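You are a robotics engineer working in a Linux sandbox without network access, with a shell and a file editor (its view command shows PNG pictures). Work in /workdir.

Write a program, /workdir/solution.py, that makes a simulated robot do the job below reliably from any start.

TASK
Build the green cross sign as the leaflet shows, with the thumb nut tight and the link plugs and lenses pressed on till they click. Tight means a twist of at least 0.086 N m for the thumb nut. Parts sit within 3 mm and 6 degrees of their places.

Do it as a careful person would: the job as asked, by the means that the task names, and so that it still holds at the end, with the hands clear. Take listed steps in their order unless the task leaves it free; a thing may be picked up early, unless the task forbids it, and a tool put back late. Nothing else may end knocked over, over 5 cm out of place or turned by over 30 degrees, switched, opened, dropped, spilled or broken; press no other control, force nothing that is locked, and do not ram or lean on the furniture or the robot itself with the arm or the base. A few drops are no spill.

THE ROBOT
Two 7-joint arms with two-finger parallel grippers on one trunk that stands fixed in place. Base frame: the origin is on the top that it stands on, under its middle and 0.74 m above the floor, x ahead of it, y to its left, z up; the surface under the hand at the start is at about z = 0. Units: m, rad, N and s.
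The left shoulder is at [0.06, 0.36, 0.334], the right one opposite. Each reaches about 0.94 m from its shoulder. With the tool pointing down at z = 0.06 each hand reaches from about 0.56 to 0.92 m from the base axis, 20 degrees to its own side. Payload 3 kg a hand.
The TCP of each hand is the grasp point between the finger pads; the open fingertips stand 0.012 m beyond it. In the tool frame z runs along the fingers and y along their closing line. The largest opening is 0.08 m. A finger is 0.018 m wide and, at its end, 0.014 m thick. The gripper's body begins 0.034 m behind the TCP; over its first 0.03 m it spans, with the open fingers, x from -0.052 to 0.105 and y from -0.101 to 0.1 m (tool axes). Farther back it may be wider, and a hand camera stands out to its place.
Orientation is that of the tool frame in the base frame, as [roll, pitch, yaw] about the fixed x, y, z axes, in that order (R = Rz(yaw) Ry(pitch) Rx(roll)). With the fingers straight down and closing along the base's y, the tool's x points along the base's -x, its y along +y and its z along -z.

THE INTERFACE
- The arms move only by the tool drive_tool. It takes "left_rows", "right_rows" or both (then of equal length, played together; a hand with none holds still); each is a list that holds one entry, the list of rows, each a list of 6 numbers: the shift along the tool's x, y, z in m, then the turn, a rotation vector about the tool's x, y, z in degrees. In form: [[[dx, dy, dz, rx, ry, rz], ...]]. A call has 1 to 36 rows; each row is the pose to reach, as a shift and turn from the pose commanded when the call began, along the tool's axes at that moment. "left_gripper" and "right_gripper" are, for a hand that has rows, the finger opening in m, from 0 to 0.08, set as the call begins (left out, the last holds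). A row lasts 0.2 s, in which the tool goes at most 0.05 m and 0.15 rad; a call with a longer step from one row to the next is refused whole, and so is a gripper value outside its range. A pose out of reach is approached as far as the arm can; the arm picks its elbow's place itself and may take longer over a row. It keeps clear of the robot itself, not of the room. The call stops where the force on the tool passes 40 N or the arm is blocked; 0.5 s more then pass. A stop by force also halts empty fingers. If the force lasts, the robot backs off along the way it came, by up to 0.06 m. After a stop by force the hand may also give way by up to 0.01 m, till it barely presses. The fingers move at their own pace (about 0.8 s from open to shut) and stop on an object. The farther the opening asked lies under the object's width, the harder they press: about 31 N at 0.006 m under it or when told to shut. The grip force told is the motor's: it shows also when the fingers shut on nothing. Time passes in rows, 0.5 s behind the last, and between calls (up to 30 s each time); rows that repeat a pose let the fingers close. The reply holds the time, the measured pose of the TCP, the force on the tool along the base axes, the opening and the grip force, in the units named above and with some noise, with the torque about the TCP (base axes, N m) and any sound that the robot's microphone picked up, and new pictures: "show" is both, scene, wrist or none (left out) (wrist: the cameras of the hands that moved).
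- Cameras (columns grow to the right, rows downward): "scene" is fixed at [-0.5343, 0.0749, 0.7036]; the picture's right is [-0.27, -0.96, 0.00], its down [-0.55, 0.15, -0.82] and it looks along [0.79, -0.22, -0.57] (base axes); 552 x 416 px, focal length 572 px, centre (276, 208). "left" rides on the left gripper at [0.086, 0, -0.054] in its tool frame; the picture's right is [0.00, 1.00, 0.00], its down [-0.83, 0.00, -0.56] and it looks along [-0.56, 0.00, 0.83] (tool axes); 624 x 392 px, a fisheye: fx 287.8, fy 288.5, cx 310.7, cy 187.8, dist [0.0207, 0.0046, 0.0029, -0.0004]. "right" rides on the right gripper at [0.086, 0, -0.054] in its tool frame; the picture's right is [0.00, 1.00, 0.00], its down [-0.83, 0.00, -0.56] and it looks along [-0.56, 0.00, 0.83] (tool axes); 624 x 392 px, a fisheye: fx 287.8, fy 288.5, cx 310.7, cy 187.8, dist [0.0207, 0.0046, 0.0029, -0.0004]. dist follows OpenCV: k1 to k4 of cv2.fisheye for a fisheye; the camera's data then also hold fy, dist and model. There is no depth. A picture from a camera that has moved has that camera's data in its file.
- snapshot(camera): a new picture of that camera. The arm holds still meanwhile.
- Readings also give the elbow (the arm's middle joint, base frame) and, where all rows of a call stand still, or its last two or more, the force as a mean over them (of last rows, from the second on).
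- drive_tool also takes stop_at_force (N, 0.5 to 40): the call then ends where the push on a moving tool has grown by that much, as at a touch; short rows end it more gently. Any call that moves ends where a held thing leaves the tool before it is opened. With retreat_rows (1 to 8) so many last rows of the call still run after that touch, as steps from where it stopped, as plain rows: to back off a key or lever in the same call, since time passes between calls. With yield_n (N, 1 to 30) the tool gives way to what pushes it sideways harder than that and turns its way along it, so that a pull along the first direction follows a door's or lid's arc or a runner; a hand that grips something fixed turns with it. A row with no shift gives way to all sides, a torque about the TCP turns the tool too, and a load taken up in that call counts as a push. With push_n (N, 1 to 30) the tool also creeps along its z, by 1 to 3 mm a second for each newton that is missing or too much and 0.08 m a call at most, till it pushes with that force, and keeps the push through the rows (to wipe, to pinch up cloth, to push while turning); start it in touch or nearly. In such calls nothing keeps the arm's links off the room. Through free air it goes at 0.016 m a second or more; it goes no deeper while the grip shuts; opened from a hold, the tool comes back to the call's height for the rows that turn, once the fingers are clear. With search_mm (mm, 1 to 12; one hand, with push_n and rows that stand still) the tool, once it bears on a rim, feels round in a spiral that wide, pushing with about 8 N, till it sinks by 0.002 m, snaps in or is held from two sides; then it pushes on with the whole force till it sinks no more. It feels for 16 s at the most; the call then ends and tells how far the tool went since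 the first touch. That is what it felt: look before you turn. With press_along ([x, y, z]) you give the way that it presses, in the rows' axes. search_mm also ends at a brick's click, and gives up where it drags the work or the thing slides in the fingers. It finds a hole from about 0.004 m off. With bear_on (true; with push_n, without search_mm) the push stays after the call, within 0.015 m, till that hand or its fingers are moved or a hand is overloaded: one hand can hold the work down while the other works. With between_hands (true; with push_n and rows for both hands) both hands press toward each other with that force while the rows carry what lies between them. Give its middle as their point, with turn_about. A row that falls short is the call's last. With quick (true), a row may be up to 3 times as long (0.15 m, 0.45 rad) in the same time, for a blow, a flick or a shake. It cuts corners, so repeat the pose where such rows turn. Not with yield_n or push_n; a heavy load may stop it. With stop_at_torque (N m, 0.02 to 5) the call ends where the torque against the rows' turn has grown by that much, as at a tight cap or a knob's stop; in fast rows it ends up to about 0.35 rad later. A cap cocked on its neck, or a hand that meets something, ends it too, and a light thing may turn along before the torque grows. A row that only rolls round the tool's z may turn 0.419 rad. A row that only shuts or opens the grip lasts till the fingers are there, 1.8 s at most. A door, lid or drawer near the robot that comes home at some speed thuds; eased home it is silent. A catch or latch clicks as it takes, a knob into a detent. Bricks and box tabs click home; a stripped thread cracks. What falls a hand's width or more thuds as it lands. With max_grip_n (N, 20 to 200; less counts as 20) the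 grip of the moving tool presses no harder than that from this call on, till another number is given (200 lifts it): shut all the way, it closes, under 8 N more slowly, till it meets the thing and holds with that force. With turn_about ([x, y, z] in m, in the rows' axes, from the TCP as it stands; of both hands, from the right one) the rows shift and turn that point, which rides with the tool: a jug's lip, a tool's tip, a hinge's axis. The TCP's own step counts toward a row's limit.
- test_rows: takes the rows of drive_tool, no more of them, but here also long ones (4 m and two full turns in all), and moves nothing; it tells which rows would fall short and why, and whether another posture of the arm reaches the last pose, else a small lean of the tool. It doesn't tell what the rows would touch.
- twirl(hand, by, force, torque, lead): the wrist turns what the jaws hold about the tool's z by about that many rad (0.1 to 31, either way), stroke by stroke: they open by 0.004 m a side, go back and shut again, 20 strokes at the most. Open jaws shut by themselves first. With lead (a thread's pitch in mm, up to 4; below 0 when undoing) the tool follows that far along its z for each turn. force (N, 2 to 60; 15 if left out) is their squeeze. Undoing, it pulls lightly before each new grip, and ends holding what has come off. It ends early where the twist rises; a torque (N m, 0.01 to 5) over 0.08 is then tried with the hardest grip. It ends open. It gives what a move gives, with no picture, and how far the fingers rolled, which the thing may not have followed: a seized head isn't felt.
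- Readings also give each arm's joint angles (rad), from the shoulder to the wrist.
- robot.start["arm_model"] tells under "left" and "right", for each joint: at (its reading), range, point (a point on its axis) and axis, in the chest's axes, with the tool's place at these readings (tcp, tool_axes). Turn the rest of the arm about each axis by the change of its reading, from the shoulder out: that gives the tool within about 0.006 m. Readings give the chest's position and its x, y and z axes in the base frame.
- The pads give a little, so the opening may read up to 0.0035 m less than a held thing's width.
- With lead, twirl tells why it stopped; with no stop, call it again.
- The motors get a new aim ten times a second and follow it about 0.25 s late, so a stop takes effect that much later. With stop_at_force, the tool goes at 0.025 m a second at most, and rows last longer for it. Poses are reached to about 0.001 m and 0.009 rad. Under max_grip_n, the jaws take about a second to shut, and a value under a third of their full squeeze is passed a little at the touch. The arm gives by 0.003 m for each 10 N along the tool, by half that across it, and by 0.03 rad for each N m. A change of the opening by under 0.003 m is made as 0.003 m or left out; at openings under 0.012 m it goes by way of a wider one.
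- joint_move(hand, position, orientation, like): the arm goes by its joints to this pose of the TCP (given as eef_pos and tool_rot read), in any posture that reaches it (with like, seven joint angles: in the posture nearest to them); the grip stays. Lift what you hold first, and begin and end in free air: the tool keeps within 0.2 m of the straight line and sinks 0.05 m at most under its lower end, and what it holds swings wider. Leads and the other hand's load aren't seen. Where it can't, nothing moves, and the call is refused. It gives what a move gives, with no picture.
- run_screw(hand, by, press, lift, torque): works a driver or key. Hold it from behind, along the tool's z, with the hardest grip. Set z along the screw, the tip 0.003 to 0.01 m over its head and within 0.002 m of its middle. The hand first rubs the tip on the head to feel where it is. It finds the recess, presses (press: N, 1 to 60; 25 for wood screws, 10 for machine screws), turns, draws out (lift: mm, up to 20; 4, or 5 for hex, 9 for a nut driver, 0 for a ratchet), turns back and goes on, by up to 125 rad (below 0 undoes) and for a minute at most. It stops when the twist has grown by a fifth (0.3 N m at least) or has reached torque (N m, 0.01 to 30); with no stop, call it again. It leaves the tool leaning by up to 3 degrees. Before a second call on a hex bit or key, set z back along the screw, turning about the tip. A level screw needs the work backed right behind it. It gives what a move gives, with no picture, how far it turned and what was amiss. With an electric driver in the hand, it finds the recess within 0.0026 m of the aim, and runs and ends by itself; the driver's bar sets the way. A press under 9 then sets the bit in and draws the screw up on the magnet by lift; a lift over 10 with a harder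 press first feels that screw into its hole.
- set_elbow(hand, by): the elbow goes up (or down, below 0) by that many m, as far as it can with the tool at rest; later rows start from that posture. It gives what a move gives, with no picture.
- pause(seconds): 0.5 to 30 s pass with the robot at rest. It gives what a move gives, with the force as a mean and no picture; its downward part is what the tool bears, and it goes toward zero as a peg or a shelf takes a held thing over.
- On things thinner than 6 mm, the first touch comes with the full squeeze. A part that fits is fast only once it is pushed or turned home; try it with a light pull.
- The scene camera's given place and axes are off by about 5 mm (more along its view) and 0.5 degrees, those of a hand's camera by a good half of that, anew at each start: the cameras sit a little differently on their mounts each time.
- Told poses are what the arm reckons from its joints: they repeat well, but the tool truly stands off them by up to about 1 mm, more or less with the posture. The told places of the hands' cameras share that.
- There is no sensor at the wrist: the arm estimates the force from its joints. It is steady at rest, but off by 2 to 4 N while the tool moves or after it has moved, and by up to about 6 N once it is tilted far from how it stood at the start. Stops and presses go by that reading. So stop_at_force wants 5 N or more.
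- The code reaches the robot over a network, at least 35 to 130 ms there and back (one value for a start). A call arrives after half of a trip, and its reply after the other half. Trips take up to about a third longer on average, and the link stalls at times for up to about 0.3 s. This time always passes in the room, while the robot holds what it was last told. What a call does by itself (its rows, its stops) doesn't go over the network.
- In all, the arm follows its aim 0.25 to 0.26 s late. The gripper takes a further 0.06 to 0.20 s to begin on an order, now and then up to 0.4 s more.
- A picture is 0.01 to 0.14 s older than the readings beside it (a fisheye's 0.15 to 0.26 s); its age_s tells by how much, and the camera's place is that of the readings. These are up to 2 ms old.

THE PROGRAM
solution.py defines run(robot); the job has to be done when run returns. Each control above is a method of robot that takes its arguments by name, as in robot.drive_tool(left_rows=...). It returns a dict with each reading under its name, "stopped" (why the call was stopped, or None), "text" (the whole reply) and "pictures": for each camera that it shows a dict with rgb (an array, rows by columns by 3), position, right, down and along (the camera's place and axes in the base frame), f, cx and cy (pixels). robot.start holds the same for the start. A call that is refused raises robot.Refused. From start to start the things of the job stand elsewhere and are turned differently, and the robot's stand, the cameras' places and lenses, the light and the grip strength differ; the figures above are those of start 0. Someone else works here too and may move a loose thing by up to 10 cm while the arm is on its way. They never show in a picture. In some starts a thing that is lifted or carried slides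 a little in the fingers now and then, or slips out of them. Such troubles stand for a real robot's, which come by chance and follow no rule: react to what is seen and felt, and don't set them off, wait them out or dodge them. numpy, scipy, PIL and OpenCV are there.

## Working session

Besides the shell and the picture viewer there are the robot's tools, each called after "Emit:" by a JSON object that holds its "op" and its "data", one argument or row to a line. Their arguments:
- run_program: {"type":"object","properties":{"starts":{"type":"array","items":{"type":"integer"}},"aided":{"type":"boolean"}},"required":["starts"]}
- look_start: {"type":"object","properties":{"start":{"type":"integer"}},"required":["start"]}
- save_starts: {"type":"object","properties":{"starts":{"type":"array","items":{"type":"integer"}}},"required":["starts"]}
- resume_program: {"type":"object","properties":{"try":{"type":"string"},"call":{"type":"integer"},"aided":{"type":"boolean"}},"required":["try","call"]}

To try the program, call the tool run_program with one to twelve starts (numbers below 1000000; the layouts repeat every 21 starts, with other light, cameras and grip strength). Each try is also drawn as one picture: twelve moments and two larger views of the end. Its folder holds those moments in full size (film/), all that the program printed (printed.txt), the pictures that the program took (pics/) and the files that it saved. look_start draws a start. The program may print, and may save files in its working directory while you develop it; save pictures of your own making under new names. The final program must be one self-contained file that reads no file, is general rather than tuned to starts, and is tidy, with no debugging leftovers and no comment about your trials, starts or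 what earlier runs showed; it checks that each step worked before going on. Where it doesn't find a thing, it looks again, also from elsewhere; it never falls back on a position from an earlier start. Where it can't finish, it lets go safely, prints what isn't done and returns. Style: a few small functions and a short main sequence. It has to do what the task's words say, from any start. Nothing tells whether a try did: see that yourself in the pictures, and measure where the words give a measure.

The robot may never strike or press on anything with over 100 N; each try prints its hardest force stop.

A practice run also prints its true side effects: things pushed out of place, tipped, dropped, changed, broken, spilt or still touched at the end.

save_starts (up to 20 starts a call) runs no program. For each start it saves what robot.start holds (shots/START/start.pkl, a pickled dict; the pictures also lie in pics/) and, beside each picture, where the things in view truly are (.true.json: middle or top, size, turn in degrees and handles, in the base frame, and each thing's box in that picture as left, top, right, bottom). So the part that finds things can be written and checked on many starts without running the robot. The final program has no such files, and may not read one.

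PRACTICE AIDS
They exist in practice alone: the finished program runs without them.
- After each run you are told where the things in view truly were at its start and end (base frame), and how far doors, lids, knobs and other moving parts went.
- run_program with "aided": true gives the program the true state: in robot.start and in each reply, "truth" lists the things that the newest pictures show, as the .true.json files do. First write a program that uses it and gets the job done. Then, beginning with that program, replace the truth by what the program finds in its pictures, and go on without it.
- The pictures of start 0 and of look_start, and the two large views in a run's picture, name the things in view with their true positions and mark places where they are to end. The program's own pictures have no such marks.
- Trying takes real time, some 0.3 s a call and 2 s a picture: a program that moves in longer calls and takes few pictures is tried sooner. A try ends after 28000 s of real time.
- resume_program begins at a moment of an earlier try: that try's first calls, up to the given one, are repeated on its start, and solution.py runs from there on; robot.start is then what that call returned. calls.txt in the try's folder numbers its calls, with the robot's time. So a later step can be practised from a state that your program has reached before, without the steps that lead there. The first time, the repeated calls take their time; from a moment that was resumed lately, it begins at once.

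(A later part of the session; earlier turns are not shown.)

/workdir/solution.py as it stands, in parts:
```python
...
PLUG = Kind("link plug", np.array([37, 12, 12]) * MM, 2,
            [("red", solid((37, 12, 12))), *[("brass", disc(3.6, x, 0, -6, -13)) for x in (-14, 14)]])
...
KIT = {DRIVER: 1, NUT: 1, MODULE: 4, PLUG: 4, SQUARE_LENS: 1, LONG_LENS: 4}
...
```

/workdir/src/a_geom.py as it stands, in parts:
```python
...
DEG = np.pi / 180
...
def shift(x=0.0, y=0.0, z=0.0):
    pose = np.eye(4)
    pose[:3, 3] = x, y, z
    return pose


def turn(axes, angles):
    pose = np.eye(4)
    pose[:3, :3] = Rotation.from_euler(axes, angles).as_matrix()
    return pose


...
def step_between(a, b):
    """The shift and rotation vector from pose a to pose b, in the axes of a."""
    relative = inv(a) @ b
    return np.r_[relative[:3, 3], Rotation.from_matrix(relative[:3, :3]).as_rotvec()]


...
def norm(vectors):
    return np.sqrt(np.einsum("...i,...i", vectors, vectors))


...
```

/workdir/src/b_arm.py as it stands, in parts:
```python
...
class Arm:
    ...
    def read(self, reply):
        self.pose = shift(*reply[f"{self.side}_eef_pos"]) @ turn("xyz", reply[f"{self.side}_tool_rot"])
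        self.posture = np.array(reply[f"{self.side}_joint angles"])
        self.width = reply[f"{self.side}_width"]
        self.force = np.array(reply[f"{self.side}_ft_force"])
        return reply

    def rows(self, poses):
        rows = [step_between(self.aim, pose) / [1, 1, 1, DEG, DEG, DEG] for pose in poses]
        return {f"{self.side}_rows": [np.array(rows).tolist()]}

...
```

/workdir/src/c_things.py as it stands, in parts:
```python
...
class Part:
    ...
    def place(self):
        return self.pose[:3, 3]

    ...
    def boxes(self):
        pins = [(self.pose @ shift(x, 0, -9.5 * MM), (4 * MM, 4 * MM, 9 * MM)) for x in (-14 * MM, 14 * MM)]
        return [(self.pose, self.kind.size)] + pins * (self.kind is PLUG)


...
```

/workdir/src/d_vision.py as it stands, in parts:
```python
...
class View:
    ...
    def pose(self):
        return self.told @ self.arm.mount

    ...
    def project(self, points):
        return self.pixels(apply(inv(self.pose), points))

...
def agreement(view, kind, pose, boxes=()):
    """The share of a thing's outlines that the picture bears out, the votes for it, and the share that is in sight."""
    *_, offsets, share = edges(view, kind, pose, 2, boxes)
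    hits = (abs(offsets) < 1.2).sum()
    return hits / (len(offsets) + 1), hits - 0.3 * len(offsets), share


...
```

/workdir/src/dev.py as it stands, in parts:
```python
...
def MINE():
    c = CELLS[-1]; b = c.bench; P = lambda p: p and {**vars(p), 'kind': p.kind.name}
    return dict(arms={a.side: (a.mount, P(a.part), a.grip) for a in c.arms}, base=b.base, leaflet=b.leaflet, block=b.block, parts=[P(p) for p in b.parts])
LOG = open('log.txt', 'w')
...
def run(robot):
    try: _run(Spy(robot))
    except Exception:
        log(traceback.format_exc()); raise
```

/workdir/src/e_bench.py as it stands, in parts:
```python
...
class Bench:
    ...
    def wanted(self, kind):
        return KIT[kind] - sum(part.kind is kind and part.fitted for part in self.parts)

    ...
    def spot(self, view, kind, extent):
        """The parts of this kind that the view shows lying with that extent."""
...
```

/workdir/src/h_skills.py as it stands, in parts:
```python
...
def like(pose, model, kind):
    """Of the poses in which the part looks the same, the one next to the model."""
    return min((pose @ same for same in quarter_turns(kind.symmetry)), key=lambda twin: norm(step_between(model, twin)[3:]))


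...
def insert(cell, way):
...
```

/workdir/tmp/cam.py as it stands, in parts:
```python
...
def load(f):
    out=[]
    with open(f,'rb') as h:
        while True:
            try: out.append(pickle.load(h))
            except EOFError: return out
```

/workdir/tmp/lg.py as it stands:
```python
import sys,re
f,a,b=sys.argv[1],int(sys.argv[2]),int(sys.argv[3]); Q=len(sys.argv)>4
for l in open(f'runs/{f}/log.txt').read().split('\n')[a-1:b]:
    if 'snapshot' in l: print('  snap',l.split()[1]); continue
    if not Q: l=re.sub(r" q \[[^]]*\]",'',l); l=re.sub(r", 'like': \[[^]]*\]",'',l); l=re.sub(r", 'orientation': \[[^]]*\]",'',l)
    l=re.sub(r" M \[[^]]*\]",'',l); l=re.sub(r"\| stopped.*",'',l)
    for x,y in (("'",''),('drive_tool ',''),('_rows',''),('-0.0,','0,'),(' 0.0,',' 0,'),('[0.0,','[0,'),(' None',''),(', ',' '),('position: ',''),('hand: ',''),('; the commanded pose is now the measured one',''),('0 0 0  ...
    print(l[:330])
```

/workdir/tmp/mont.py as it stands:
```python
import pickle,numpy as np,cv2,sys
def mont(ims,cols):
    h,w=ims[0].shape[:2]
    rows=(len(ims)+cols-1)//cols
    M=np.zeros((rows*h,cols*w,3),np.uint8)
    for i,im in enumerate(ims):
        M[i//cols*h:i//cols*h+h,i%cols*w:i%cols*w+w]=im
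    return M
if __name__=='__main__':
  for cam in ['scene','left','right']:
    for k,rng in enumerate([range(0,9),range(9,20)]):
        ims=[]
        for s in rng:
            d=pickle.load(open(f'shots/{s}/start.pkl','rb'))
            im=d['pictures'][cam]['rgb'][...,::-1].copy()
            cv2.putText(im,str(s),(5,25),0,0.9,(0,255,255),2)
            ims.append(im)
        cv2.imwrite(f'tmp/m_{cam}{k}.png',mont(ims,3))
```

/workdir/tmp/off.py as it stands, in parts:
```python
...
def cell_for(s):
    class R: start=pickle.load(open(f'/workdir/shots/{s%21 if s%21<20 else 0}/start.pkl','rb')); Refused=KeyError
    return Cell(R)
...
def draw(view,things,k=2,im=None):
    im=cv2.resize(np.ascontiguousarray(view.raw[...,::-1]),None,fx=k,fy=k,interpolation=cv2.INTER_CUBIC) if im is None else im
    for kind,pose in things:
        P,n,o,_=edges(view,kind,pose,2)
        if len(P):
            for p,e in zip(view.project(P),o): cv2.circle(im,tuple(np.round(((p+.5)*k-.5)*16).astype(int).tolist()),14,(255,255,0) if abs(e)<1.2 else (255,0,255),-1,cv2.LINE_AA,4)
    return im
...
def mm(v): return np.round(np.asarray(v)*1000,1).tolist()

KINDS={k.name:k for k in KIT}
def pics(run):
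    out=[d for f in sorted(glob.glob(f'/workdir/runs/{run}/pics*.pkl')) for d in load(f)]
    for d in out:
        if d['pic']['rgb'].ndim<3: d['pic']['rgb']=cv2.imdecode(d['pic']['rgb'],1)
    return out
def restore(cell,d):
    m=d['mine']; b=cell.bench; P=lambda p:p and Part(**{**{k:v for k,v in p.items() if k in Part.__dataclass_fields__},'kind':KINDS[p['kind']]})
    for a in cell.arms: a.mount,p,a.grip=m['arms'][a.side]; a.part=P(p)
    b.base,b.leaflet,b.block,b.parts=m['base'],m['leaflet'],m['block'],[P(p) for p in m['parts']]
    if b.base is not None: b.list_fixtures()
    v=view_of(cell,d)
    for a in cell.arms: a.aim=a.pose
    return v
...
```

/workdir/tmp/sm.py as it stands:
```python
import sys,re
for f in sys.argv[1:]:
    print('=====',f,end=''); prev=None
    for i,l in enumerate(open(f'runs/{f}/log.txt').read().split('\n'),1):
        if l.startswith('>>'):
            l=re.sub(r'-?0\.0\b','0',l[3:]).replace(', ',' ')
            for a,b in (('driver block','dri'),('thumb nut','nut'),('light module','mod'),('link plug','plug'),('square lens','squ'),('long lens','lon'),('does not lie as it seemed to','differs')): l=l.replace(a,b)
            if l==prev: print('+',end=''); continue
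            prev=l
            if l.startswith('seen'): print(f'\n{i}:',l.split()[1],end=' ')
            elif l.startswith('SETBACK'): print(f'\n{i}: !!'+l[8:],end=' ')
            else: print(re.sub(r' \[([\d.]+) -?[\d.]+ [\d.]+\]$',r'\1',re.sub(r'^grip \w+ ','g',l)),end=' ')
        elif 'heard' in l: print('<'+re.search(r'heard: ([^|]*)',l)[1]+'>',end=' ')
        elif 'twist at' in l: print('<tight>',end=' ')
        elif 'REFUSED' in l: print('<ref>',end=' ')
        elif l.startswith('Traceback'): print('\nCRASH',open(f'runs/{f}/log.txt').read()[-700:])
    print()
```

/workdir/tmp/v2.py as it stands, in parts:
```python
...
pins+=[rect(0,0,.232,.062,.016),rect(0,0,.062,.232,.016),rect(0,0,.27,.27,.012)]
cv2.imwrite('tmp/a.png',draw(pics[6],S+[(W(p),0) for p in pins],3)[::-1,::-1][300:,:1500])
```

View /workdir/runs/015_start0/film.png

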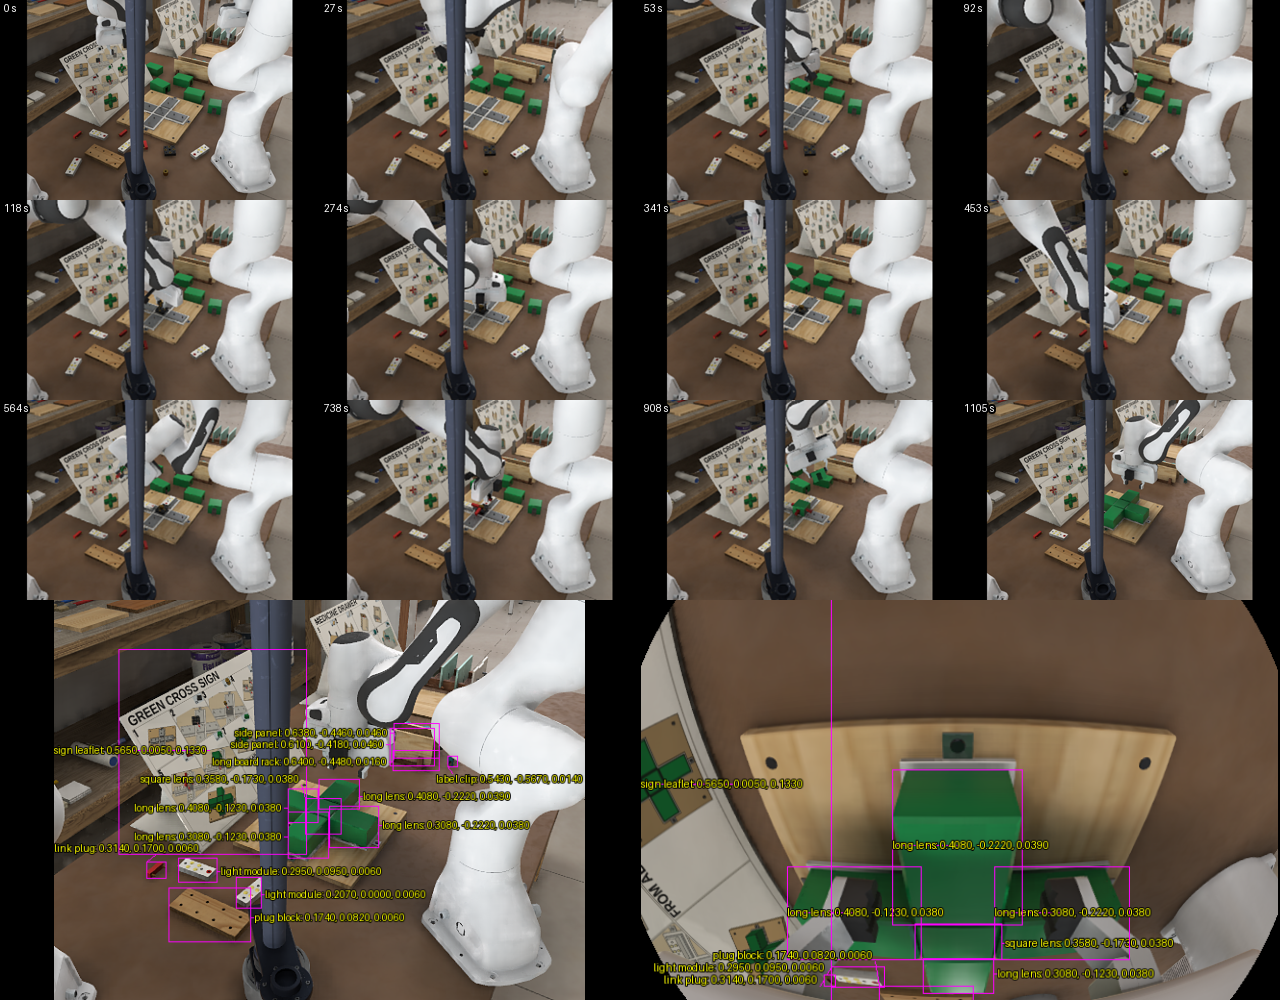

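```bash
cd /workdir && python3 tmp/sm.py 015_start0 015_start1 015_start10; cat tmp/truth.py; cat tmp/cam.py | head -40
```

```text
===== 015_start0
41: dri g[-0.1 0 0.2 0 1.1 0]0.49 short 0.0004 seated [0 0.4 1.9 -0.6 2.7 0.1]0.76 
68: nut g[-0.3 0 -0.1 0 1.2 0]0.66 short 0.0114 searched [2.2 0.2 -6.4 0.3 0.1 1.8] <tight> seated [-0.3 0.5 0.3 0.1 -0.1 0.2]0.9 
107: mod 
126: mod g[-4.1 0 3.1 0 -2.4 0]0.52 short 0.0061 searched [-2.6 -0.1 3.3 -0.3 -2.2 0.8] seated [1.4 0.5 1.1 -0.1 0.5 -0.6]0.87 
158: !!the mod differs 
163: mod g[-1.1 0 1.4 0 -1.9 0]0.46 short 0.0075 searched [1.6 0.4 1.9 0 1.1 0.5] seated [-1.9 0.1 0.2 0.4 0 -0.6]0.81 
188: !!no mod is within reach ++++++
200: plug 
201: !!there is less room round the plug than it seemed 
206: plug 
225: !!the plug differs +++
249: plug g[-3.9 0 2.7 0 4.8 0]0.7 passed [0 0 0 0 0 0] <ref> <ref> <ref> <ref> g[-0.1 0 0.8 0 -1.1 0]0.37 short 0.0102 searched [-0.4 0.3 -4.8 0.2 0.2 0.3] <snap > pushed [0.1 0.4 -3.4 0.2 0 0.2] seated [-0.9 0.1 -2.0 -0.1 0.7 -0.3]0.92 
308: plug 
328: plug <ref> g[-3.4 0 3.3 0 4.8 0]0.69 passed [0 -1.4 0 -0.1 0 -0.1] g[1.4 0 1.7 0 -2.2 0]0.35 short 0.0029 pushed [-0.4 -0.7 -1.6 0.1 0.7 0.3] 
366: !!the right hand did not get to [ 0.34 -0.15  0.07] 
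372: plug <ref> g[-1.9 0 2.3 0 6.1 0]0.67 passed [0 0 0 0 0 0] g[0 0 0.9 0 7.8 0]0.39 short 0.0105 searched [2.4 0.2 -3.2 0.5 0.9 -0.1] pushed [1.1 0.8 0.1 0.2 1.2 -0.5] 
413: !!the left hand did not get to [ 0.34 -0.19  0.07] 
414: !!no plug is within reach 
420: squ 
439: squ g[-0.1 0 -0.1 0 -0.1 0]0.49 short 0.0014 <snap > pushed [0.6 -0.2 0.1 0.2 0 0] 
459: !!the left hand did not get to [ 0.36 -0.17  0.12] 
465: !!the lon differs 
472: lon <ref> <ref> g[0.2 0 0.3 0 -0.1 0]0.88 short 0.0015 <snap > pushed [0.9 -0.8 0 0 -0.1 0.1] 
498: !!the right hand did not get to [ 0.41 -0.12  0.11] 
506: lon g[-0.2 0 -1.1 0 1.2 0]0.51 short 0.0045 <snap > searched [0 0.1 -1.3 0.1 1.5 -0.9] pushed [-0.1 0.1 -1.1 0.1 1.4 -0.9] 
528: !!the left hand did not get to [ 0.31 -0.12  0.11] 
534: lon 
555: lon g[0.6 0 0.1 0 1.4 0]0.54 short 0.0025 <snap > pushed [0.5 0 -0.8 -0.1 0.5 0.1] 
575: !!the left hand did not get to [ 0.31 -0.22  0.11] <ref> 
583: lon g[0.1 0 0.9 0 -1.2 0]0.8 short 0.0013 pushed [0.5 -1.2 0.8 -0.1 0.3 0] 
604: !!the right hand did not get to [ 0.43 -0.24  0.11] 
===== 015_start1
43: dri g[0.1 0 0.3 0 -0.1 0]0.65 short 0.0003 seated [-0.3 -0.9 0.5 2.1 0.2 -0.3]0.75 
74: nut g[0.4 0 -0.1 0 -0.2 0]0.88 short 0.0109 searched [1.0 -0.1 -6.0 -0.2 -0.3 0] <tight> seated [0.6 1.0 0.7 -1.4 0.3 0]0.86 
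109: mod g[1.4 0 -0.7 0 -0.4 0]0.62 short 0.0098 searched [2.5 -0.4 -0.9 -0.1 0 -0.3] seated [0.9 0.4 0.4 -0.2 0.9 0.2]0.82 
139: mod g[4.0 0 -2.4 0 0.3 0]0.43 short 0.0113 searched [-1.4 3.0 -10.9 0.1 -0.3 0.8] seated [-1.1 -1.1 -0.9 -0.7 -3.4 -1.6]0.1 
170: mod g[1.4 0 -0.3 0 -0.8 0]0.7 short 0.0088 searched [1.8 -0.3 0.4 -0.2 -0.5 -0.2] seated [1.0 0.2 0.3 -0.2 0.7 0.1]0.88 
200: mod 
220: !!the mod differs 
221: !!no mod is within reach +++++
232: plug <ref> g[-2.3 0 2.3 0 5.3 0]0.83 passed [-0.1 1.2 -0.1 -0.1 0 0.4] <ref> g[0.3 0 1.6 0 6.2 0]0.59 short 0.0058 searched [0.5 -0.2 -2.2 0 0.8 0.3] pushed [1.2 0 -0.5 -0.1 1.5 0.1] <snap> 
274: !!the right hand did not get to [ 0.38 -0.15  0.07] 
281: plug 
300: plug g[-2.9 0 2.7 0 4.2 0]0.83 passed [-0.1 0 0.1 0 0 0] g[-0.8 0 3.8 0 6.4 0]0.53 short 0.0088 searched [0 0.5 -0.8 0.1 1.3 0] pushed [-0.7 -0.1 1.2 0.1 1.7 0] 
338: !!the right hand did not get to [ 0.34 -0.15  0.07] 
344: plug g[-0.2 0 0.5 0 5.2 0]0.76 short 0.006 searched [0.9 -0.2 -1.1 -0.2 0.7 0.7] <snap> pushed [1.1 -0.6 1.0 -0.1 1.4 0.6] 
367: !!the right hand did not get to [ 0.38 -0.19  0.07] <ref> <ref> <ref> <ref> 
380: plug 
399: !!the plug differs +
413: plug <ref> <ref> <ref> g[-1.8 0 1.4 0 4.5 0]0.78 passed [0 0 0 0 0 0] g[0.5 0 2.3 0 4.9 0]0.62 short 0.0066 searched [1.4 7.4 -6.4 0.4 0.3 -2.3] pushed [1.9 6.3 -4.3 0.5 -0.1 -2.4] 
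459: !!the left hand did not get to [ 0.34 -0.19  0.07] 
465: squ <ref> <ref> g[0.2 0 0.3 0 -0.3 0]0.78 short 0.0278 searched [3.6 2.7 -17.5 -1.8 -0.3 -2.4] pushed [3.7 2.8 -4.8 -0.8 0.3 -2.3] 
493: !!the right hand did not get to [ 0.36 -0.17  0.12] 
499: lon g[-0.1 0 0.1 0 -0.1 0]0.86 short 0.001 <snap> pushed [0.6 -0.1 0 -0.1 -0.2 0.1] 
520: !!the right hand did not get to [ 0.41 -0.12  0.11] 
526: lon g[0.8 0 -0.2 0 -0.7 0]0.87 short 0.0017 <snap> pushed [0.9 0.1 -0.1 0.2 0 0] 
546: !!the right hand did not get to [ 0.41 -0.22  0.11] 
552: !!the lon differs +
562: lon 
565: !!the fingers met something on their way to the lon 
572: lon 
575: !!the fingers met something on their way to the lon 
582: lon 
585: !!the fingers met something on their way to the lon 
593: !!the lon differs 
598: lon 
601: !!the fingers met something on their way to the lon 
608: lon 
610: !!the right hand did not get to [ 0.61 -0.33  0.05] 
616: !!the lon differs 
===== 015_start10
42: dri <ref> <ref> g[-0.6 0 1.0 0 -0.2 0]0.52 short 0.0006 seated [0.2 1.0 0.2 -2.7 0.6 -0.7]0.71 
68: !!no nut is within reach ++++
79: mod g[-1.5 0 1.7 0 -1.6 0]0.55 short 0.0006 seated [1.8 0.5 1.5 0.3 0.6 -0.1]0.84 
107: !!the mod differs 
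113: mod g[-3.6 0 1.9 0 -1.7 0]0.43 short 0.0071 searched [-2.5 0.3 1.9 -0.1 -0.7 -0.1] seated [0.4 0.1 0.5 -0.5 0 0.1]0.85 
142: mod g[-2.7 0 4.0 0 -1.3 0]0.57 short 0.0074 searched [-1.8 -0.3 2.2 0.1 -0.5 -0.4] seated [1.4 1.0 0.8 -0.2 -0.3 0.3]0.89 
172: mod g[-1.0 0 1.2 0 -1.4 0]0.52 short 0.0067 searched [0.4 -0.8 1.3 0 -1.5 -0.3] seated [2.3 1.1 1.4 -0.1 0.1 0.1]0.89 
202: plug g[-2.9 0 2.5 0 5.0 0]0.74 passed [0.2 0 -0.1 0 0 0] <ref> g[2.9 0 0.1 0 -8.7 0]0.42 short 0.0073 searched [0.6 0.1 -6.8 0.4 0.3 0.7] pushed [1.2 -0.6 -5.9 0.1 -0.2 0.6] 
242: !!the right hand did not get to [ 0.38 -0.15  0.07] 
248: plug 
268: plug <ref> <ref> g[-5.4 0 2.8 0 5.4 0]0.83 passed [-0.2 0 0.1 0 0 0] g[0.7 0 0.9 0 -1.4 0]0.33 short 0.0063 searched [-1.1 0.4 -2.2 0.1 0.8 -0.9] pushed [-1.1 0.6 -1.8 0.2 0.7 -1.1] 
311: !!the left hand did not get to [ 0.34 -0.15  0.07] <ref> <ref> <ref> <ref> 
325: !!the plug differs +<ref> <ref> <ref> <ref> <ref> 
345: plug <ref> g[-2.0 0 4.6 0 4.3 0]0.66 passed [0 0 0 0 0 0] g[-1.2 0 0.5 0 4.7 0]0.46 short 0.0085 searched [1.1 1.0 -0.8 1.0 0.6 -0.9] <snap> pushed [0.8 -0.8 1.0 1.3 1.0 -0.7] 
386: !!the left hand did not get to [ 0.34 -0.19  0.07] 
395: plug 
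415: !!the plug differs +++
446: squ g[-0.2 0 0.3 0 -0.2 0]0.57 short 0.0012 <snap> pushed [0.5 -0.5 0.1 0.1 0.3 0.1] 
468: !!the right hand did not get to [ 0.36 -0.17  0.12] 
475: lon g[0.3 0 -1.2 0 1.6 0]0.55 short 0.0025 <snap> pushed [0.7 0.2 -0.9 0.2 0.4 -0.2] 
495: !!the left hand did not get to [ 0.41 -0.12  0.11] <ref> <ref> <ref> 
503: !!the left hand did not get to [ 0.28 -0.37  0.12] <ref> +<ref> +<ref> +<ref> +<ref> +<ref> +<ref> +<ref> +<ref> +
import json
def truth(s):
    out=[]
    for c in ['scene','left','right']:
        for t in json.load(open(f'/workdir/shots/{s}/pics/000_{c}.true.json'))['things']:
            if not any(o['name']==t['name'] and o['centre']==t['centre'] for o in out): out.append(t)
    return sorted(out,key=lambda t:t['name'])
if __name__=='__main__':
    import numpy as np,cv2
    from mont import mont
    ims=[]
    for s in range(20):
        T=truth(s)
        im=np.full((500,500,3),255,np.uint8)
        P=lambda p:(int((0.4-p[1])*500),int((0.9-p[0])*500))
        for b in (0.36,-0.36): cv2.circle(im,P((0.06,b)),45,(128,128,128),1)
        cv2.circle(im,P((0,0)),4,(0,0,0),1)
        for t in T:
            c=np.array(t['centre'][:2]);a=np.radians(t['yaw']);sx,sy=t['size'][:2]
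            R=np.array([[np.cos(a),-np.sin(a)],[np.sin(a),np.cos(a)]])
            pts=[P(c+R@np.array([i*sx/2,j*sy/2])) for i,j in[(1,1),(1,-1),(-1,-1),(-1,1)]]
            col={'link plug':(0,0,255),'long lens':(0,160,0),'square lens':(0,160,0),'thumb nut':(0,160,200),'light module':(200,100,0)}.get(t['name'],(0,0,0))
            cv2.polylines(im,[np.array(pts)],True,col,1)
        cv2.putText(im,str(s),(5,25),0,0.9,(0,0,0),2);cv2.rectangle(im,(0,0),(499,499),(0,0,0))
        ims.append(im)
        print(s,len(T),[(t['centre'],t['yaw'],t['tilt']) for t in T if t['name'] in('link plug','sign leaflet')], set(t['name'] for t in T)-{'link plug','long lens','square lens','thumb nut','light module','driver block','sign leaflet'},[(t['name'],t['centre'],t['tilt']) for t in T if t['name']!='link plug' and (t['tilt']!=0 or t['foot_top_z'][0]>0.001)])
    cv2.imwrite('tmp/layouts.png',mont(ims,5))
import numpy as np,cv2,pickle,sys
sys.path.insert(0,'/workdir/tmp')
from mont import mont
def proj(pic,P):
    d=np.asarray(P,float)-pic['position']
    x,y,z=d@pic['right'],d@pic['down'],d@pic['along']
    if 'dist' not in pic: return np.stack([pic['cx']+pic['f']*x/z,pic['cy']+pic['f']*y/z],-1)
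    r=np.hypot(x,y)+1e-12; th=np.arctan2(r,z); k=pic['dist']; t2=th*th
    td=th*(1+t2*(k[0]+t2*(k[1]+t2*(k[2]+t2*k[3]))))
    return np.stack([pic['cx']+pic['f']*td*x/r,pic['cy']+pic['fy']*td*y/r],-1)
def ortho(pic,c,z,half,res,yaw=0,grid=0):
    n=int(round(2*half/res)); u=(np.arange(n)-(n-1)/2)*res
    U,V=np.meshgrid(u,-u); a=np.radians(yaw)
    P=np.stack([c[0]+U*np.cos(a)-V*np.sin(a),c[1]+U*np.sin(a)+V*np.cos(a),np.full_like(U,z)],-1)
    m=proj(pic,P).astype(np.float32)
    im=cv2.remap(np.ascontiguousarray(pic['rgb'][...,::-1]),m[...,0],m[...,1],cv2.INTER_CUBIC)
    if grid:
        for i in np.arange(-int(half/grid),int(half/grid)+1):
            for j in np.arange(-int(half/grid),int(half/grid)+1):
                cv2.circle(im,(int(round((n-1)/2+i*grid/res)),int(round((n-1)/2+j*grid/res))),1,(255,0,255) if i or j else (255,255,0),-1)
    return im
def load(f):
    out=[]
    with open(f,'rb') as h:
        while True:
            try: out.append(pickle.load(h))
            except EOFError: return out
```

```bash
cd /workdir && cat > tmp/t.py <<'E'
from off import *
D=pics('015_start0'); print(len(D))
seen=set()
for d in D:
    for t in d['truth'] or []:
        k=(t['name'],t.get('tilt'))
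        if t['name'] in KINDS and k not in seen: seen.add(k); print(d['n'],t)
print([len(pics(r)) for r in('015_start1','015_start10')])
E
OMP_NUM_THREADS=1 python3 tmp/t.py | cut -c1-260; ls runs/011_start1 runs/012_start0 runs/014_start0; python3 -c "
import sys; sys.path.insert(0,'tmp')
from cam import load
D=load('runs/011_start1/pics.pkl'); print(len(D),D[0].keys())"
```

```text
77
6 {'name': 'driver block', 'centre': [0.141, -0.142, 0.006], 'size': [0.04, 0.04, 0.012], 'yaw': 80.0, 'tilt': 0, 'foot_top_z': [0.0, 0.012]}
6 {'name': 'light module', 'centre': [0.107, -0.244, 0.006], 'size': [0.07, 0.026, 0.012], 'yaw': -65.0, 'tilt': 0, 'foot_top_z': [0.0, 0.012]}
6 {'name': 'thumb nut', 'centre': [0.049, -0.1, 0.007], 'size': [0.016, 0.016, 0.014], 'yaw': 84.0, 'tilt': 0, 'foot_top_z': [0.0, 0.014]}
6 {'name': 'square lens', 'centre': [0.329, -0.402, 0.021], 'size': [0.054, 0.054, 0.042], 'yaw': -121.0, 'tilt': 0, 'foot_top_z': [0.0, 0.042]}
6 {'name': 'link plug', 'centre': [0.258, -0.042, 0.006], 'size': [0.037, 0.012, 0.019], 'yaw': -135.0, 'tilt': 90, 'foot_top_z': [0.0, 0.012]}
6 {'name': 'long lens', 'centre': [0.434, -0.349, 0.021], 'size': [0.084, 0.054, 0.042], 'yaw': 48.0, 'tilt': 0, 'foot_top_z': [0.0, 0.042]}
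104 {'name': 'light module', 'centre': [0.098, -0.226, 0.051], 'size': [0.07, 0.026, 0.012], 'yaw': -76.0, 'tilt': 21, 'foot_top_z': [0.033, 0.069]}
224 {'name': 'link plug', 'centre': [0.3, -0.053, 0.17], 'size': [0.037, 0.012, 0.019], 'yaw': 0.0, 'tilt': 55, 'foot_top_z': [0.16, 0.181]}
249 {'name': 'link plug', 'centre': [0.378, -0.152, 0.043], 'size': [0.037, 0.012, 0.019], 'yaw': -135.0, 'tilt': 4, 'foot_top_z': [0.033, 0.052]}
258 {'name': 'link plug', 'centre': [0.378, -0.152, 0.036], 'size': [0.037, 0.012, 0.019], 'yaw': -135.0, 'tilt': 1, 'foot_top_z': [0.026, 0.045]}
310 {'name': 'link plug', 'centre': [0.337, -0.153, 0.044], 'size': [0.037, 0.012, 0.019], 'yaw': -45.0, 'tilt': 5, 'foot_top_z': [0.033, 0.054]}
320 {'name': 'link plug', 'centre': [0.337, -0.152, 0.034], 'size': [0.037, 0.012, 0.019], 'yaw': -44.0, 'tilt': 10, 'foot_top_z': [0.021, 0.047]}
[77, 62]
runs/011_start1:
calls.txt
film.png
log.txt
pics.pkl
printed.txt
solution.py

runs/012_start0:
calls.txt
film.png
log.txt
printed.txt
solution.py

runs/014_start0:
calls.txt
film.png
log.txt
pics.pkl
printed.txt
solution.py
tests.pkl
8 dict_keys(['n', 'cam', 'pic', 'truth', 'state'])
```

```bash
cd /workdir && cat >> tmp/off.py <<'E'
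def true_part(t):
    k=KINDS[t['name']]; P=shift(*t['centre'])@turn('z',t['yaw']*DEG)
    if k is PLUG: P=P@turn('x',t['tilt']*DEG)@shift(z=.0045)
    p=Part(k,P); p.tilt=t['tilt']; p.foot=t['foot_top_z'][0]; return p
def true_parts(d): return [true_part(t) for t in d['truth'] or [] if t['name'] in KINDS]
def final(D):
    m=D[-1]['mine']
    for d in D:
        e=d['mine']
        for k in 'base','leaflet','block','rack': e[k]=m.get(k)
        e['arms']={s:(m['arms'][s][0],*v[1:]) for s,v in e['arms'].items()}
    return D
def short(k): return {'driver block':'dri','thumb nut':'nut','light module':'mod','link plug':'plug','square lens':'squ','long lens':'lon'}[k.name]
E
sed -i "s/b.base,b.leaflet,b.block,b.parts=m\['base'\]/b.rack=m.get('rack'); b.base,b.leaflet,b.block,b.parts=m['base']/" tmp/off.py
sed -i "s/block=b.block, parts/block=b.block, rack=b.rack, parts/" src/dev.py
cat > tmp/score.py <<'E'
from off import *
def work(run):
    D=final(pics(run)); c=cell_for(int(run.split('start')[1])); rows=[]
    for d in D:
        v=restore(c,d); b=c.bench
        if v.arm.part: continue
        T=true_parts(d); b.parts=[p for p in b.parts if p.fitted]
        for k in KIT:
            if not b.wanted(k): continue
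            F=b.spot(v,k,k.size)
            for t in [t for t in T if t.kind is k]:
                f=min(F,key=lambda f:norm(f.place-t.place),default=None)
                if f is not None and norm(f.place-t.place)<.015: F.remove(f)
                else: f=None
                if t.foot>.014 or t.tilt not in(0,90): continue
                share=agreement(v,k,t.pose,b.fixtures+[o.boxes[0] for o in T if o is not t])[2]
                e=None if f is None else step_between(t.pose,like(f.pose,t.pose,k))
                rows.append(dict(run=run,n=d['n'],k=short(k),true=1,share=share,dist=norm(t.place-v.eye),match=f and f.match or 0,e=e,at=mm(t.place[:2]),f=f and f.pose,t=t.pose))
            for f in F: rows.append(dict(run=run,n=d['n'],k=short(k),true=0,match=f.match,at=mm(f.place[:2]),dist=f.seen_from,f=f.pose,on=[short(t.kind) for t in T if norm(t.place-f.place)<.05]))
    return rows
if __name__=='__main__':
    from multiprocessing import Pool
    if sys.argv[1:]: R=sum(Pool(2).map(work,sys.argv[1:],1),[]); pickle.dump(R,open('tmp/score.pkl','wb'))
    R=pickle.load(open('tmp/score.pkl','rb')); TH=.44
    for k in 'dri nut mod plug squ lon'.split():
        for lo,hi in (0,.25),(.25,.5),(.5,2):
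            A=[r for r in R if r['k']==k and r['true'] and r['share']>.9 and lo<r['dist']<hi]; G=[r for r in A if r['match']>TH]
            Fa=[r for r in R if r['k']==k and not r['true'] and lo<r['dist']<hi and r['match']>TH]
            if A: print(k,hi,f'{len(G)}/{len(A)} match',np.percentile([r['match'] for r in A],[10,50]).round(2),'err',np.percentile([norm(r['e'][:3])*1e3 for r in G] or [0],[50,90,100]).round(1),'deg',np.percentile([norm(r['e'][3:])/DEG for r in G] or [0],[50,90]).round(1),'flipped',sum(norm(r['e'][3:])>.5 for r in G),'false',len(Fa),max([round(r['match'],2) for r in Fa] or [0]))
E
time OMP_NUM_THREADS=1 python3 tmp/score.py 015_start0 015_start1 015_start10
```

```text
dri 0.25 3/3 match [0.74 0.75] err [0.6 0.8 0.8] deg [0.4 0.5] flipped 0 false 1 0.44
dri 0.5 4/4 match [0.61 0.66] err [1.2 1.4 1.5] deg [0.7 0.8] flipped 0 false 4 0.56
dri 2 0/1 match [0.4 0.4] err [0. 0. 0.] deg [0. 0.] flipped 0 false 1 0.47
nut 0.25 2/2 match [0.79 0.81] err [0.8 1.  1.1] deg [7.7 8.7] flipped 0 false 0 0
nut 0.5 7/21 match [0. 0.] err [1.  1.2 1.4] deg [10.4 11.1] flipped 0 false 0 0
nut 2 0/1 match [0. 0.] err [0. 0. 0.] deg [0. 0.] flipped 0 false 1 0.45
mod 0.25 28/32 match [0.05 0.78] err [ 1.1  9.1 14.7] deg [0.4 0.7] flipped 2 false 1 0.55
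mod 0.5 37/66 match [0.   0.57] err [ 1.   1.6 11.9] deg [0.4 0.8] flipped 1 false 5 0.67
mod 2 9/14 match [0.   0.52] err [1.7 3.6 5.6] deg [  0.9 179.6] flipped 3 false 0 0
plug 0.25 51/56 match [0.53 0.64] err [1.3 1.9 5.4] deg [90. 90.] flipped 49 false 0 0
plug 0.5 36/85 match [0. 0.] err [1.5 2.  5.2] deg [90.  90.1] flipped 33 false 5 0.57
plug 2 12/19 match [0.   0.62] err [2.  3.  3.3] deg [90. 90.] flipped 11 false 0 0
squ 0.25 4/5 match [0.25 0.73] err [0.5 1.3 1.6] deg [0.3 0.7] flipped 0 false 3 0.55
squ 0.5 8/14 match [0.   0.51] err [1.1 2.  2.3] deg [0.5 1.1] flipped 0 false 54 0.64
squ 2 0/3 match [0. 0.] err [0. 0. 0.] deg [0. 0.] flipped 0 false 8 0.6
lon 0.25 23/26 match [0.53 0.78] err [1.1 1.6 1.9] deg [  0.3 179.6] flipped 4 false 1 0.54
lon 0.5 34/53 match [0.   0.69] err [0.8 1.8 2.4] deg [ 89.8 179.8] flipped 17 false 7 0.61
lon 2 4/8 match [0.   0.34] err [1.  1.4 1.5] deg [0.2 0.7] flipped 0 false 1 0.59
real	0m58.539s
user	1m28.644s
sys	0m1.171s
```

```bash
cd /workdir && cat > tmp/crop.py <<'E'
from off import *
_D={}
def crop(r,size=150,zoom=None,poses=None):
    if r['run'] not in _D: _D[r['run']]={d['n']:d for d in final(pics(r['run']))},cell_for(int(r['run'].split('start')[1]))
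    D,c=_D[r['run']]; v=restore(c,D[r['n']]); k=[k for k in KIT if short(k)==r['k']][0]
    P=r['f'] if r.get('f') is not None else r['t']
    z=zoom or size/(1.7*max(k.size)/norm(P[:3,3]-v.eye)*288+10)
    im=draw(v,[(k,r['f'])] if r.get('f') is not None else [],z); u=(v.project(P[None,:3,3])[0]+.5)*z
    out=cv2.getRectSubPix(im,(size,size),tuple(map(float,u)))
    cv2.putText(out,f"{r['run'].split('start')[1]}/{r['n']} {r['match']:.2f} {r['dist']:.2f}",(2,11),0,.38,(0,255,255),1)
    return out
if __name__=='__main__':
    R=pickle.load(open('tmp/score.pkl','rb')); S=[r for r in R if eval(sys.argv[1],globals(),r)]; print(len(S))
    S=S[::len(S)//32+1]
    cv2.imwrite('tmp/a.png',mont([crop(r) for r in S],8))
E
OMP_NUM_THREADS=1 python3 tmp/crop.py "true and share>.9 and dist<.4 and k!='plug' and (match<.44 or norm(e[:3])>.004)"
```

```text
68
```

View /workdir/tmp/a.png

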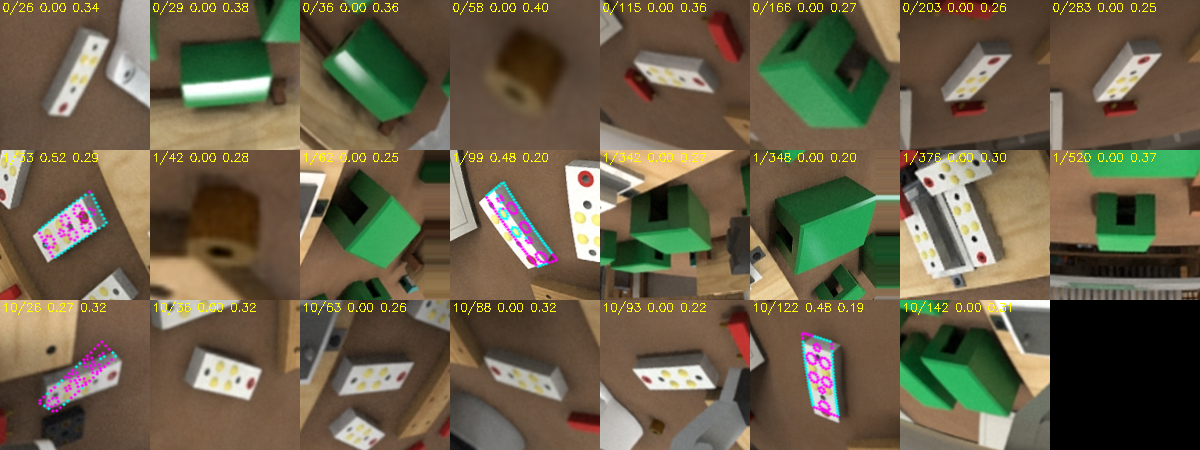

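```bash
cd /workdir && cat > tmp/moves.py <<'E'
from off import *
for run in sys.argv[1:]:
    D=[d for f in sorted(glob.glob(f'runs/{run}/pics*.pkl')) for d in load(f)]; S={}
    for d in D:
        for t in d['truth'] or []:
            if t['name'] in KINDS and t['foot_top_z'][0]<.0135:
                k=next((k for k in S if k[0]==t['name'] and norm(np.array(k[1])-t['centre'])<.003),(t['name'],tuple(t['centre']),t['yaw'],t['tilt']))
                S.setdefault(k,[]).append(d['n'])
    print('==',run)
    for name in KINDS: print('  ',short(KINDS[name]),*[f"({k[1][0]*1e3:.0f},{k[1][1]*1e3:.0f},{k[2]:.0f}°{'B' if k[1][2]>KINDS[name].size[2]/2+.008 else ''}){v[0]}-{v[-1]}" for k,v in S.items() if k[0]==name])
E
python3 tmp/moves.py 015_start0 015_start1 015_start10
```

```text
== 015_start0
   dri (141,-142,80°)6-40
   nut (49,-100,84°)6-63
   mod (107,-244,-65°)6-97 (295,95,48°)6-510 (207,0,128°)6-510 (155,189,154°)6-146 (238,-178,-56°B)115-115
   plug (258,-42,-135°)6-175 (193,-62,-3°)6-320 (314,170,136°)6-510 (282,5,-51°)6-264 (355,-58,134°B)193-283
   squ (329,-402,-121°)6-359 (241,-173,-45°B)377-377
   lon (434,-349,48°)6-404 (573,-344,46°)6-455 (552,-220,31°)6-433 (726,-233,-141°)6-498 (475,-173,135°B)475-475
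== 015_start1
   dri (325,191,29°)6-42
   nut (360,30,-100°)6-69
   mod (212,-37,-33°)6-99 (262,7,138°)6-124 (294,75,-13°)6-150 (111,170,53°)6-175 (374,-81,-136°B)194-520
   plug (99,95,42°)6-324 (168,71,-47°B)6-294 (84,-38,48°)6-240 (99,-154,118°)6-199 (243,-175,-136°B)258-258 (474,-169,0°B)342-354
   squ (373,-433,155°)6-398
   lon (436,-489,-138°)6-520 (485,-318,-69°)6-426 (585,-233,44°)6-448 (610,-328,48°)6-520
== 015_start10
   dri (100,-116,52°)6-41
   nut (145,-293,-169°)6-419
   mod (176,-26,-54°)6-122 (279,52,-73°)6-147 (249,-15,-45°)6-69 (136,-164,49°)6-98
   plug (224,206,-2°)6-296 (404,205,-11°)6-210 (164,-92,138°)6-172 (157,211,47°)6-338 (358,-51,0°B)229-419
   squ (437,-337,41°)6-384
   lon (284,-383,-53°)6-419 (526,-378,30°)6-419 (532,-252,47°)6-408 (611,-298,57°)6-419
```

```bash
cd /workdir && python3 tmp/lg.py 015_start1 199 221 | cut -c1-210; cat > tmp/inhand.py <<'E'
from off import *
for run in sys.argv[1:]:
    c=cell_for(int(run.split('start')[1])); print('==',run)
    for d in [d for f in sorted(glob.glob(f'runs/{run}/pics*.pkl')) for d in load(f)]:
        for a in c.arms:
            _,p,g=d['mine']['arms'][a.side]
            if p and a.side==d['cam']:
                a.read(d['state']); k=KINDS[p['kind']]; P=a.pose@g@shift(z=-.0045*(k is PLUG))
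                T=[t for t in d['truth'] or [] if t['name']==k.name]
                t=min(T,key=lambda t:norm(P[:3,3]-t['centre']),default=None)
                if t: print(f"{d['n']}{short(k)}",*mm(a.pose[:3,:3].T@(t['centre']-P[:3,3])),f"t{t['tilt']-np.degrees(np.arccos(min(1,P[2,2]))):.0f}",end=' | ')
    print()
E
python3 tmp/inhand.py 015_start1
```

```text
  snap 175
>> seen light module [0.3 -0.3 0 0 0 -0.1] 0.8381
# 176 425.9 {right: [0.0003 0.0003 0.03 0 -0.0004 0.1142 3]} -> [0.112 0.1713 0.0403] F [0.6 -1.2 1.7] w 0.0401 0.0 
# 177 427.8 {right: [0 0 0.027 0 0 0 7] stop_at_force: 7} -> [0.1113 0.1716 0.0137] F [0.8 0.2 1.7] w 0.0401 0.1 
# 178 428.8 {right: [still 1] right_gripper: 0.0} -> [0.1114 0.1717 0.0136] F [0.8 0.2 1.8] w 0.0251 40.9 
# 179 429.8 {right: [0 0 -0.027 0 0 0 2]} -> [0.1114 0.1709 0.0406] F [1.0 -0.5 -1.0] w 0.0251 40.8 
# 180 430.7 {right: [0 0 -0.03 0 0 0 2]} -> [0.1118 0.1716 0.0707] F [1.3 0.8 0.0] w 0.0251 40.9 
# 181 431.5 {right: [still 1]} -> [0.1118 0.1716 0.0703] F [1.3 0.6 0.0] w 0.0251 40.6 
  snap 182
# 183 436.0 joint_move {right [0.358 -0.056 0.083]} -> [0.3588 -0.0552 0.0827] F [0.8 0.3 0.0] w 0.0251 40.9 
# 184 437.2 {right: [0 0 0.03 0 0 0 3]} -> [0.359 -0.0553 0.0525] F [1.3 0.2 0.6] w 0.0251 41.7 
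# 185 440.6 {right: [0 0 0.027 0 0 0 14] stop_at_force: 7} -> [0.3582 -0.0556 0.0258] F [1.5 0.8 0.5] w 0.0251 41.3 
# 186 441.5 {right: [still 1] right_gripper: 0.034} -> [0.3582 -0.0555 0.0256] F [1.5 0.9 1.0] w 0.034 0.1 
# 187 442.5 {right: [0 0 -0.027 0 0 0 2]} -> [0.3584 -0.0555 0.0529] F [2.1 -0.4 0.5] w 0.034 0.1 
# 188 443.6 {right: [0 0 -0.03 0 0 0 3]} -> [0.3584 -0.0559 0.0827] F [1.9 0.7 0.3] w 0.034 0.0 
# 189 447.2 joint_move {right [0.36 -0.63 0.55]} -> [0.3594 -0.6305 0.5498] F [2.5 0 -0.2] w 0.034 0.0 
# 190 448.9 {left: [still 1] left_gripper: 0.04} -> [0.4489 0.3704 0.5796] F [2.3 1.1 1.4] w 0.0401 0.1 
# 191 451.3 joint_move {left [0.536 0.1 0.424]} -> [0.5362 0.1002 0.4242] F [1.5 1.1 0.2] w 0.0401 0.1 
# 192 453.1 joint_move {left [0.358 -0.055 0.083]} -> [0.3581 -0.0553 0.0822] F [0.8 0.9 -0.2] w 0.0401 0.1 
# 193 453.9 {left: [still 1]} -> [0.3585 -0.0552 0.0826] F [0.9 0.8 -0.2] w 0.0401 0.0 
  snap 194
>> SETBACK the light module does not lie as it seemed to
>> SETBACK no light module is within reach
== 015_start1
49dri 0.2 -0.6 0.2 t-0 | 55dri 0.3 -0.7 -0.1 t-0 | 76nut -0.9 0.2 0.1 t-0 | 80nut -0.4 -0.3 -0.1 t-0 | 85nut -1.2 -0.2 0.0 t-0 | 88nut 0.7 0.1 -0.2 t-1 | 106mod -1.5 0.5 -0.1 t-0 | 111mod -2.1 -0.6 0.0 t-0 | 131mod -0.7 -0.0 -0.6 t-0 | 136mod -0.9 -0.7 0.4 t-0 | 157mod -1.1 0.6 -0.8 t-0 | 162mod -1.9 -0.2 -0.9 t-0 | 182mod -1.6 0.3 -0.4 t-0 | 206plug -0.2 0.7 0.7 t-0 | 211plug -0.2 0.3 0.4 t0 | 228plug 0.7 0.1 1.5 t4 | 247plug -0.4 -0.1 0.2 t-0 | 265plug -0.7 0.3 0.2 t-0 | 268plug -0.5 0.0 0.1 t0 | 283plug -0.9 0.9 3.5 t4 | 301plug -0.6 0.1 -0.1 t-0 | 306plug -0.4 0.1 -0.5 t-0 | 331plug -1.3 0.1 0.6 t0 | 361plug 0.3 -0.4 -0.4 t0 | 372plug 0.3 0.9 -0.6 t-0 | 387plug -0.2 0.3 1.8 t4 | 405squ -0.7 -0.3 -0.5 t-0 | 415squ -1.6 0.2 0.3 t-0 |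 433lon -1.4 0.6 0.2 t-0 | 438lon -1.0 -0.9 0.1 t-0 | 455lon -0.7 -0.5 -0.1 t-0 | 459lon -0.7 -0.3 -0.9 t1 | 
```

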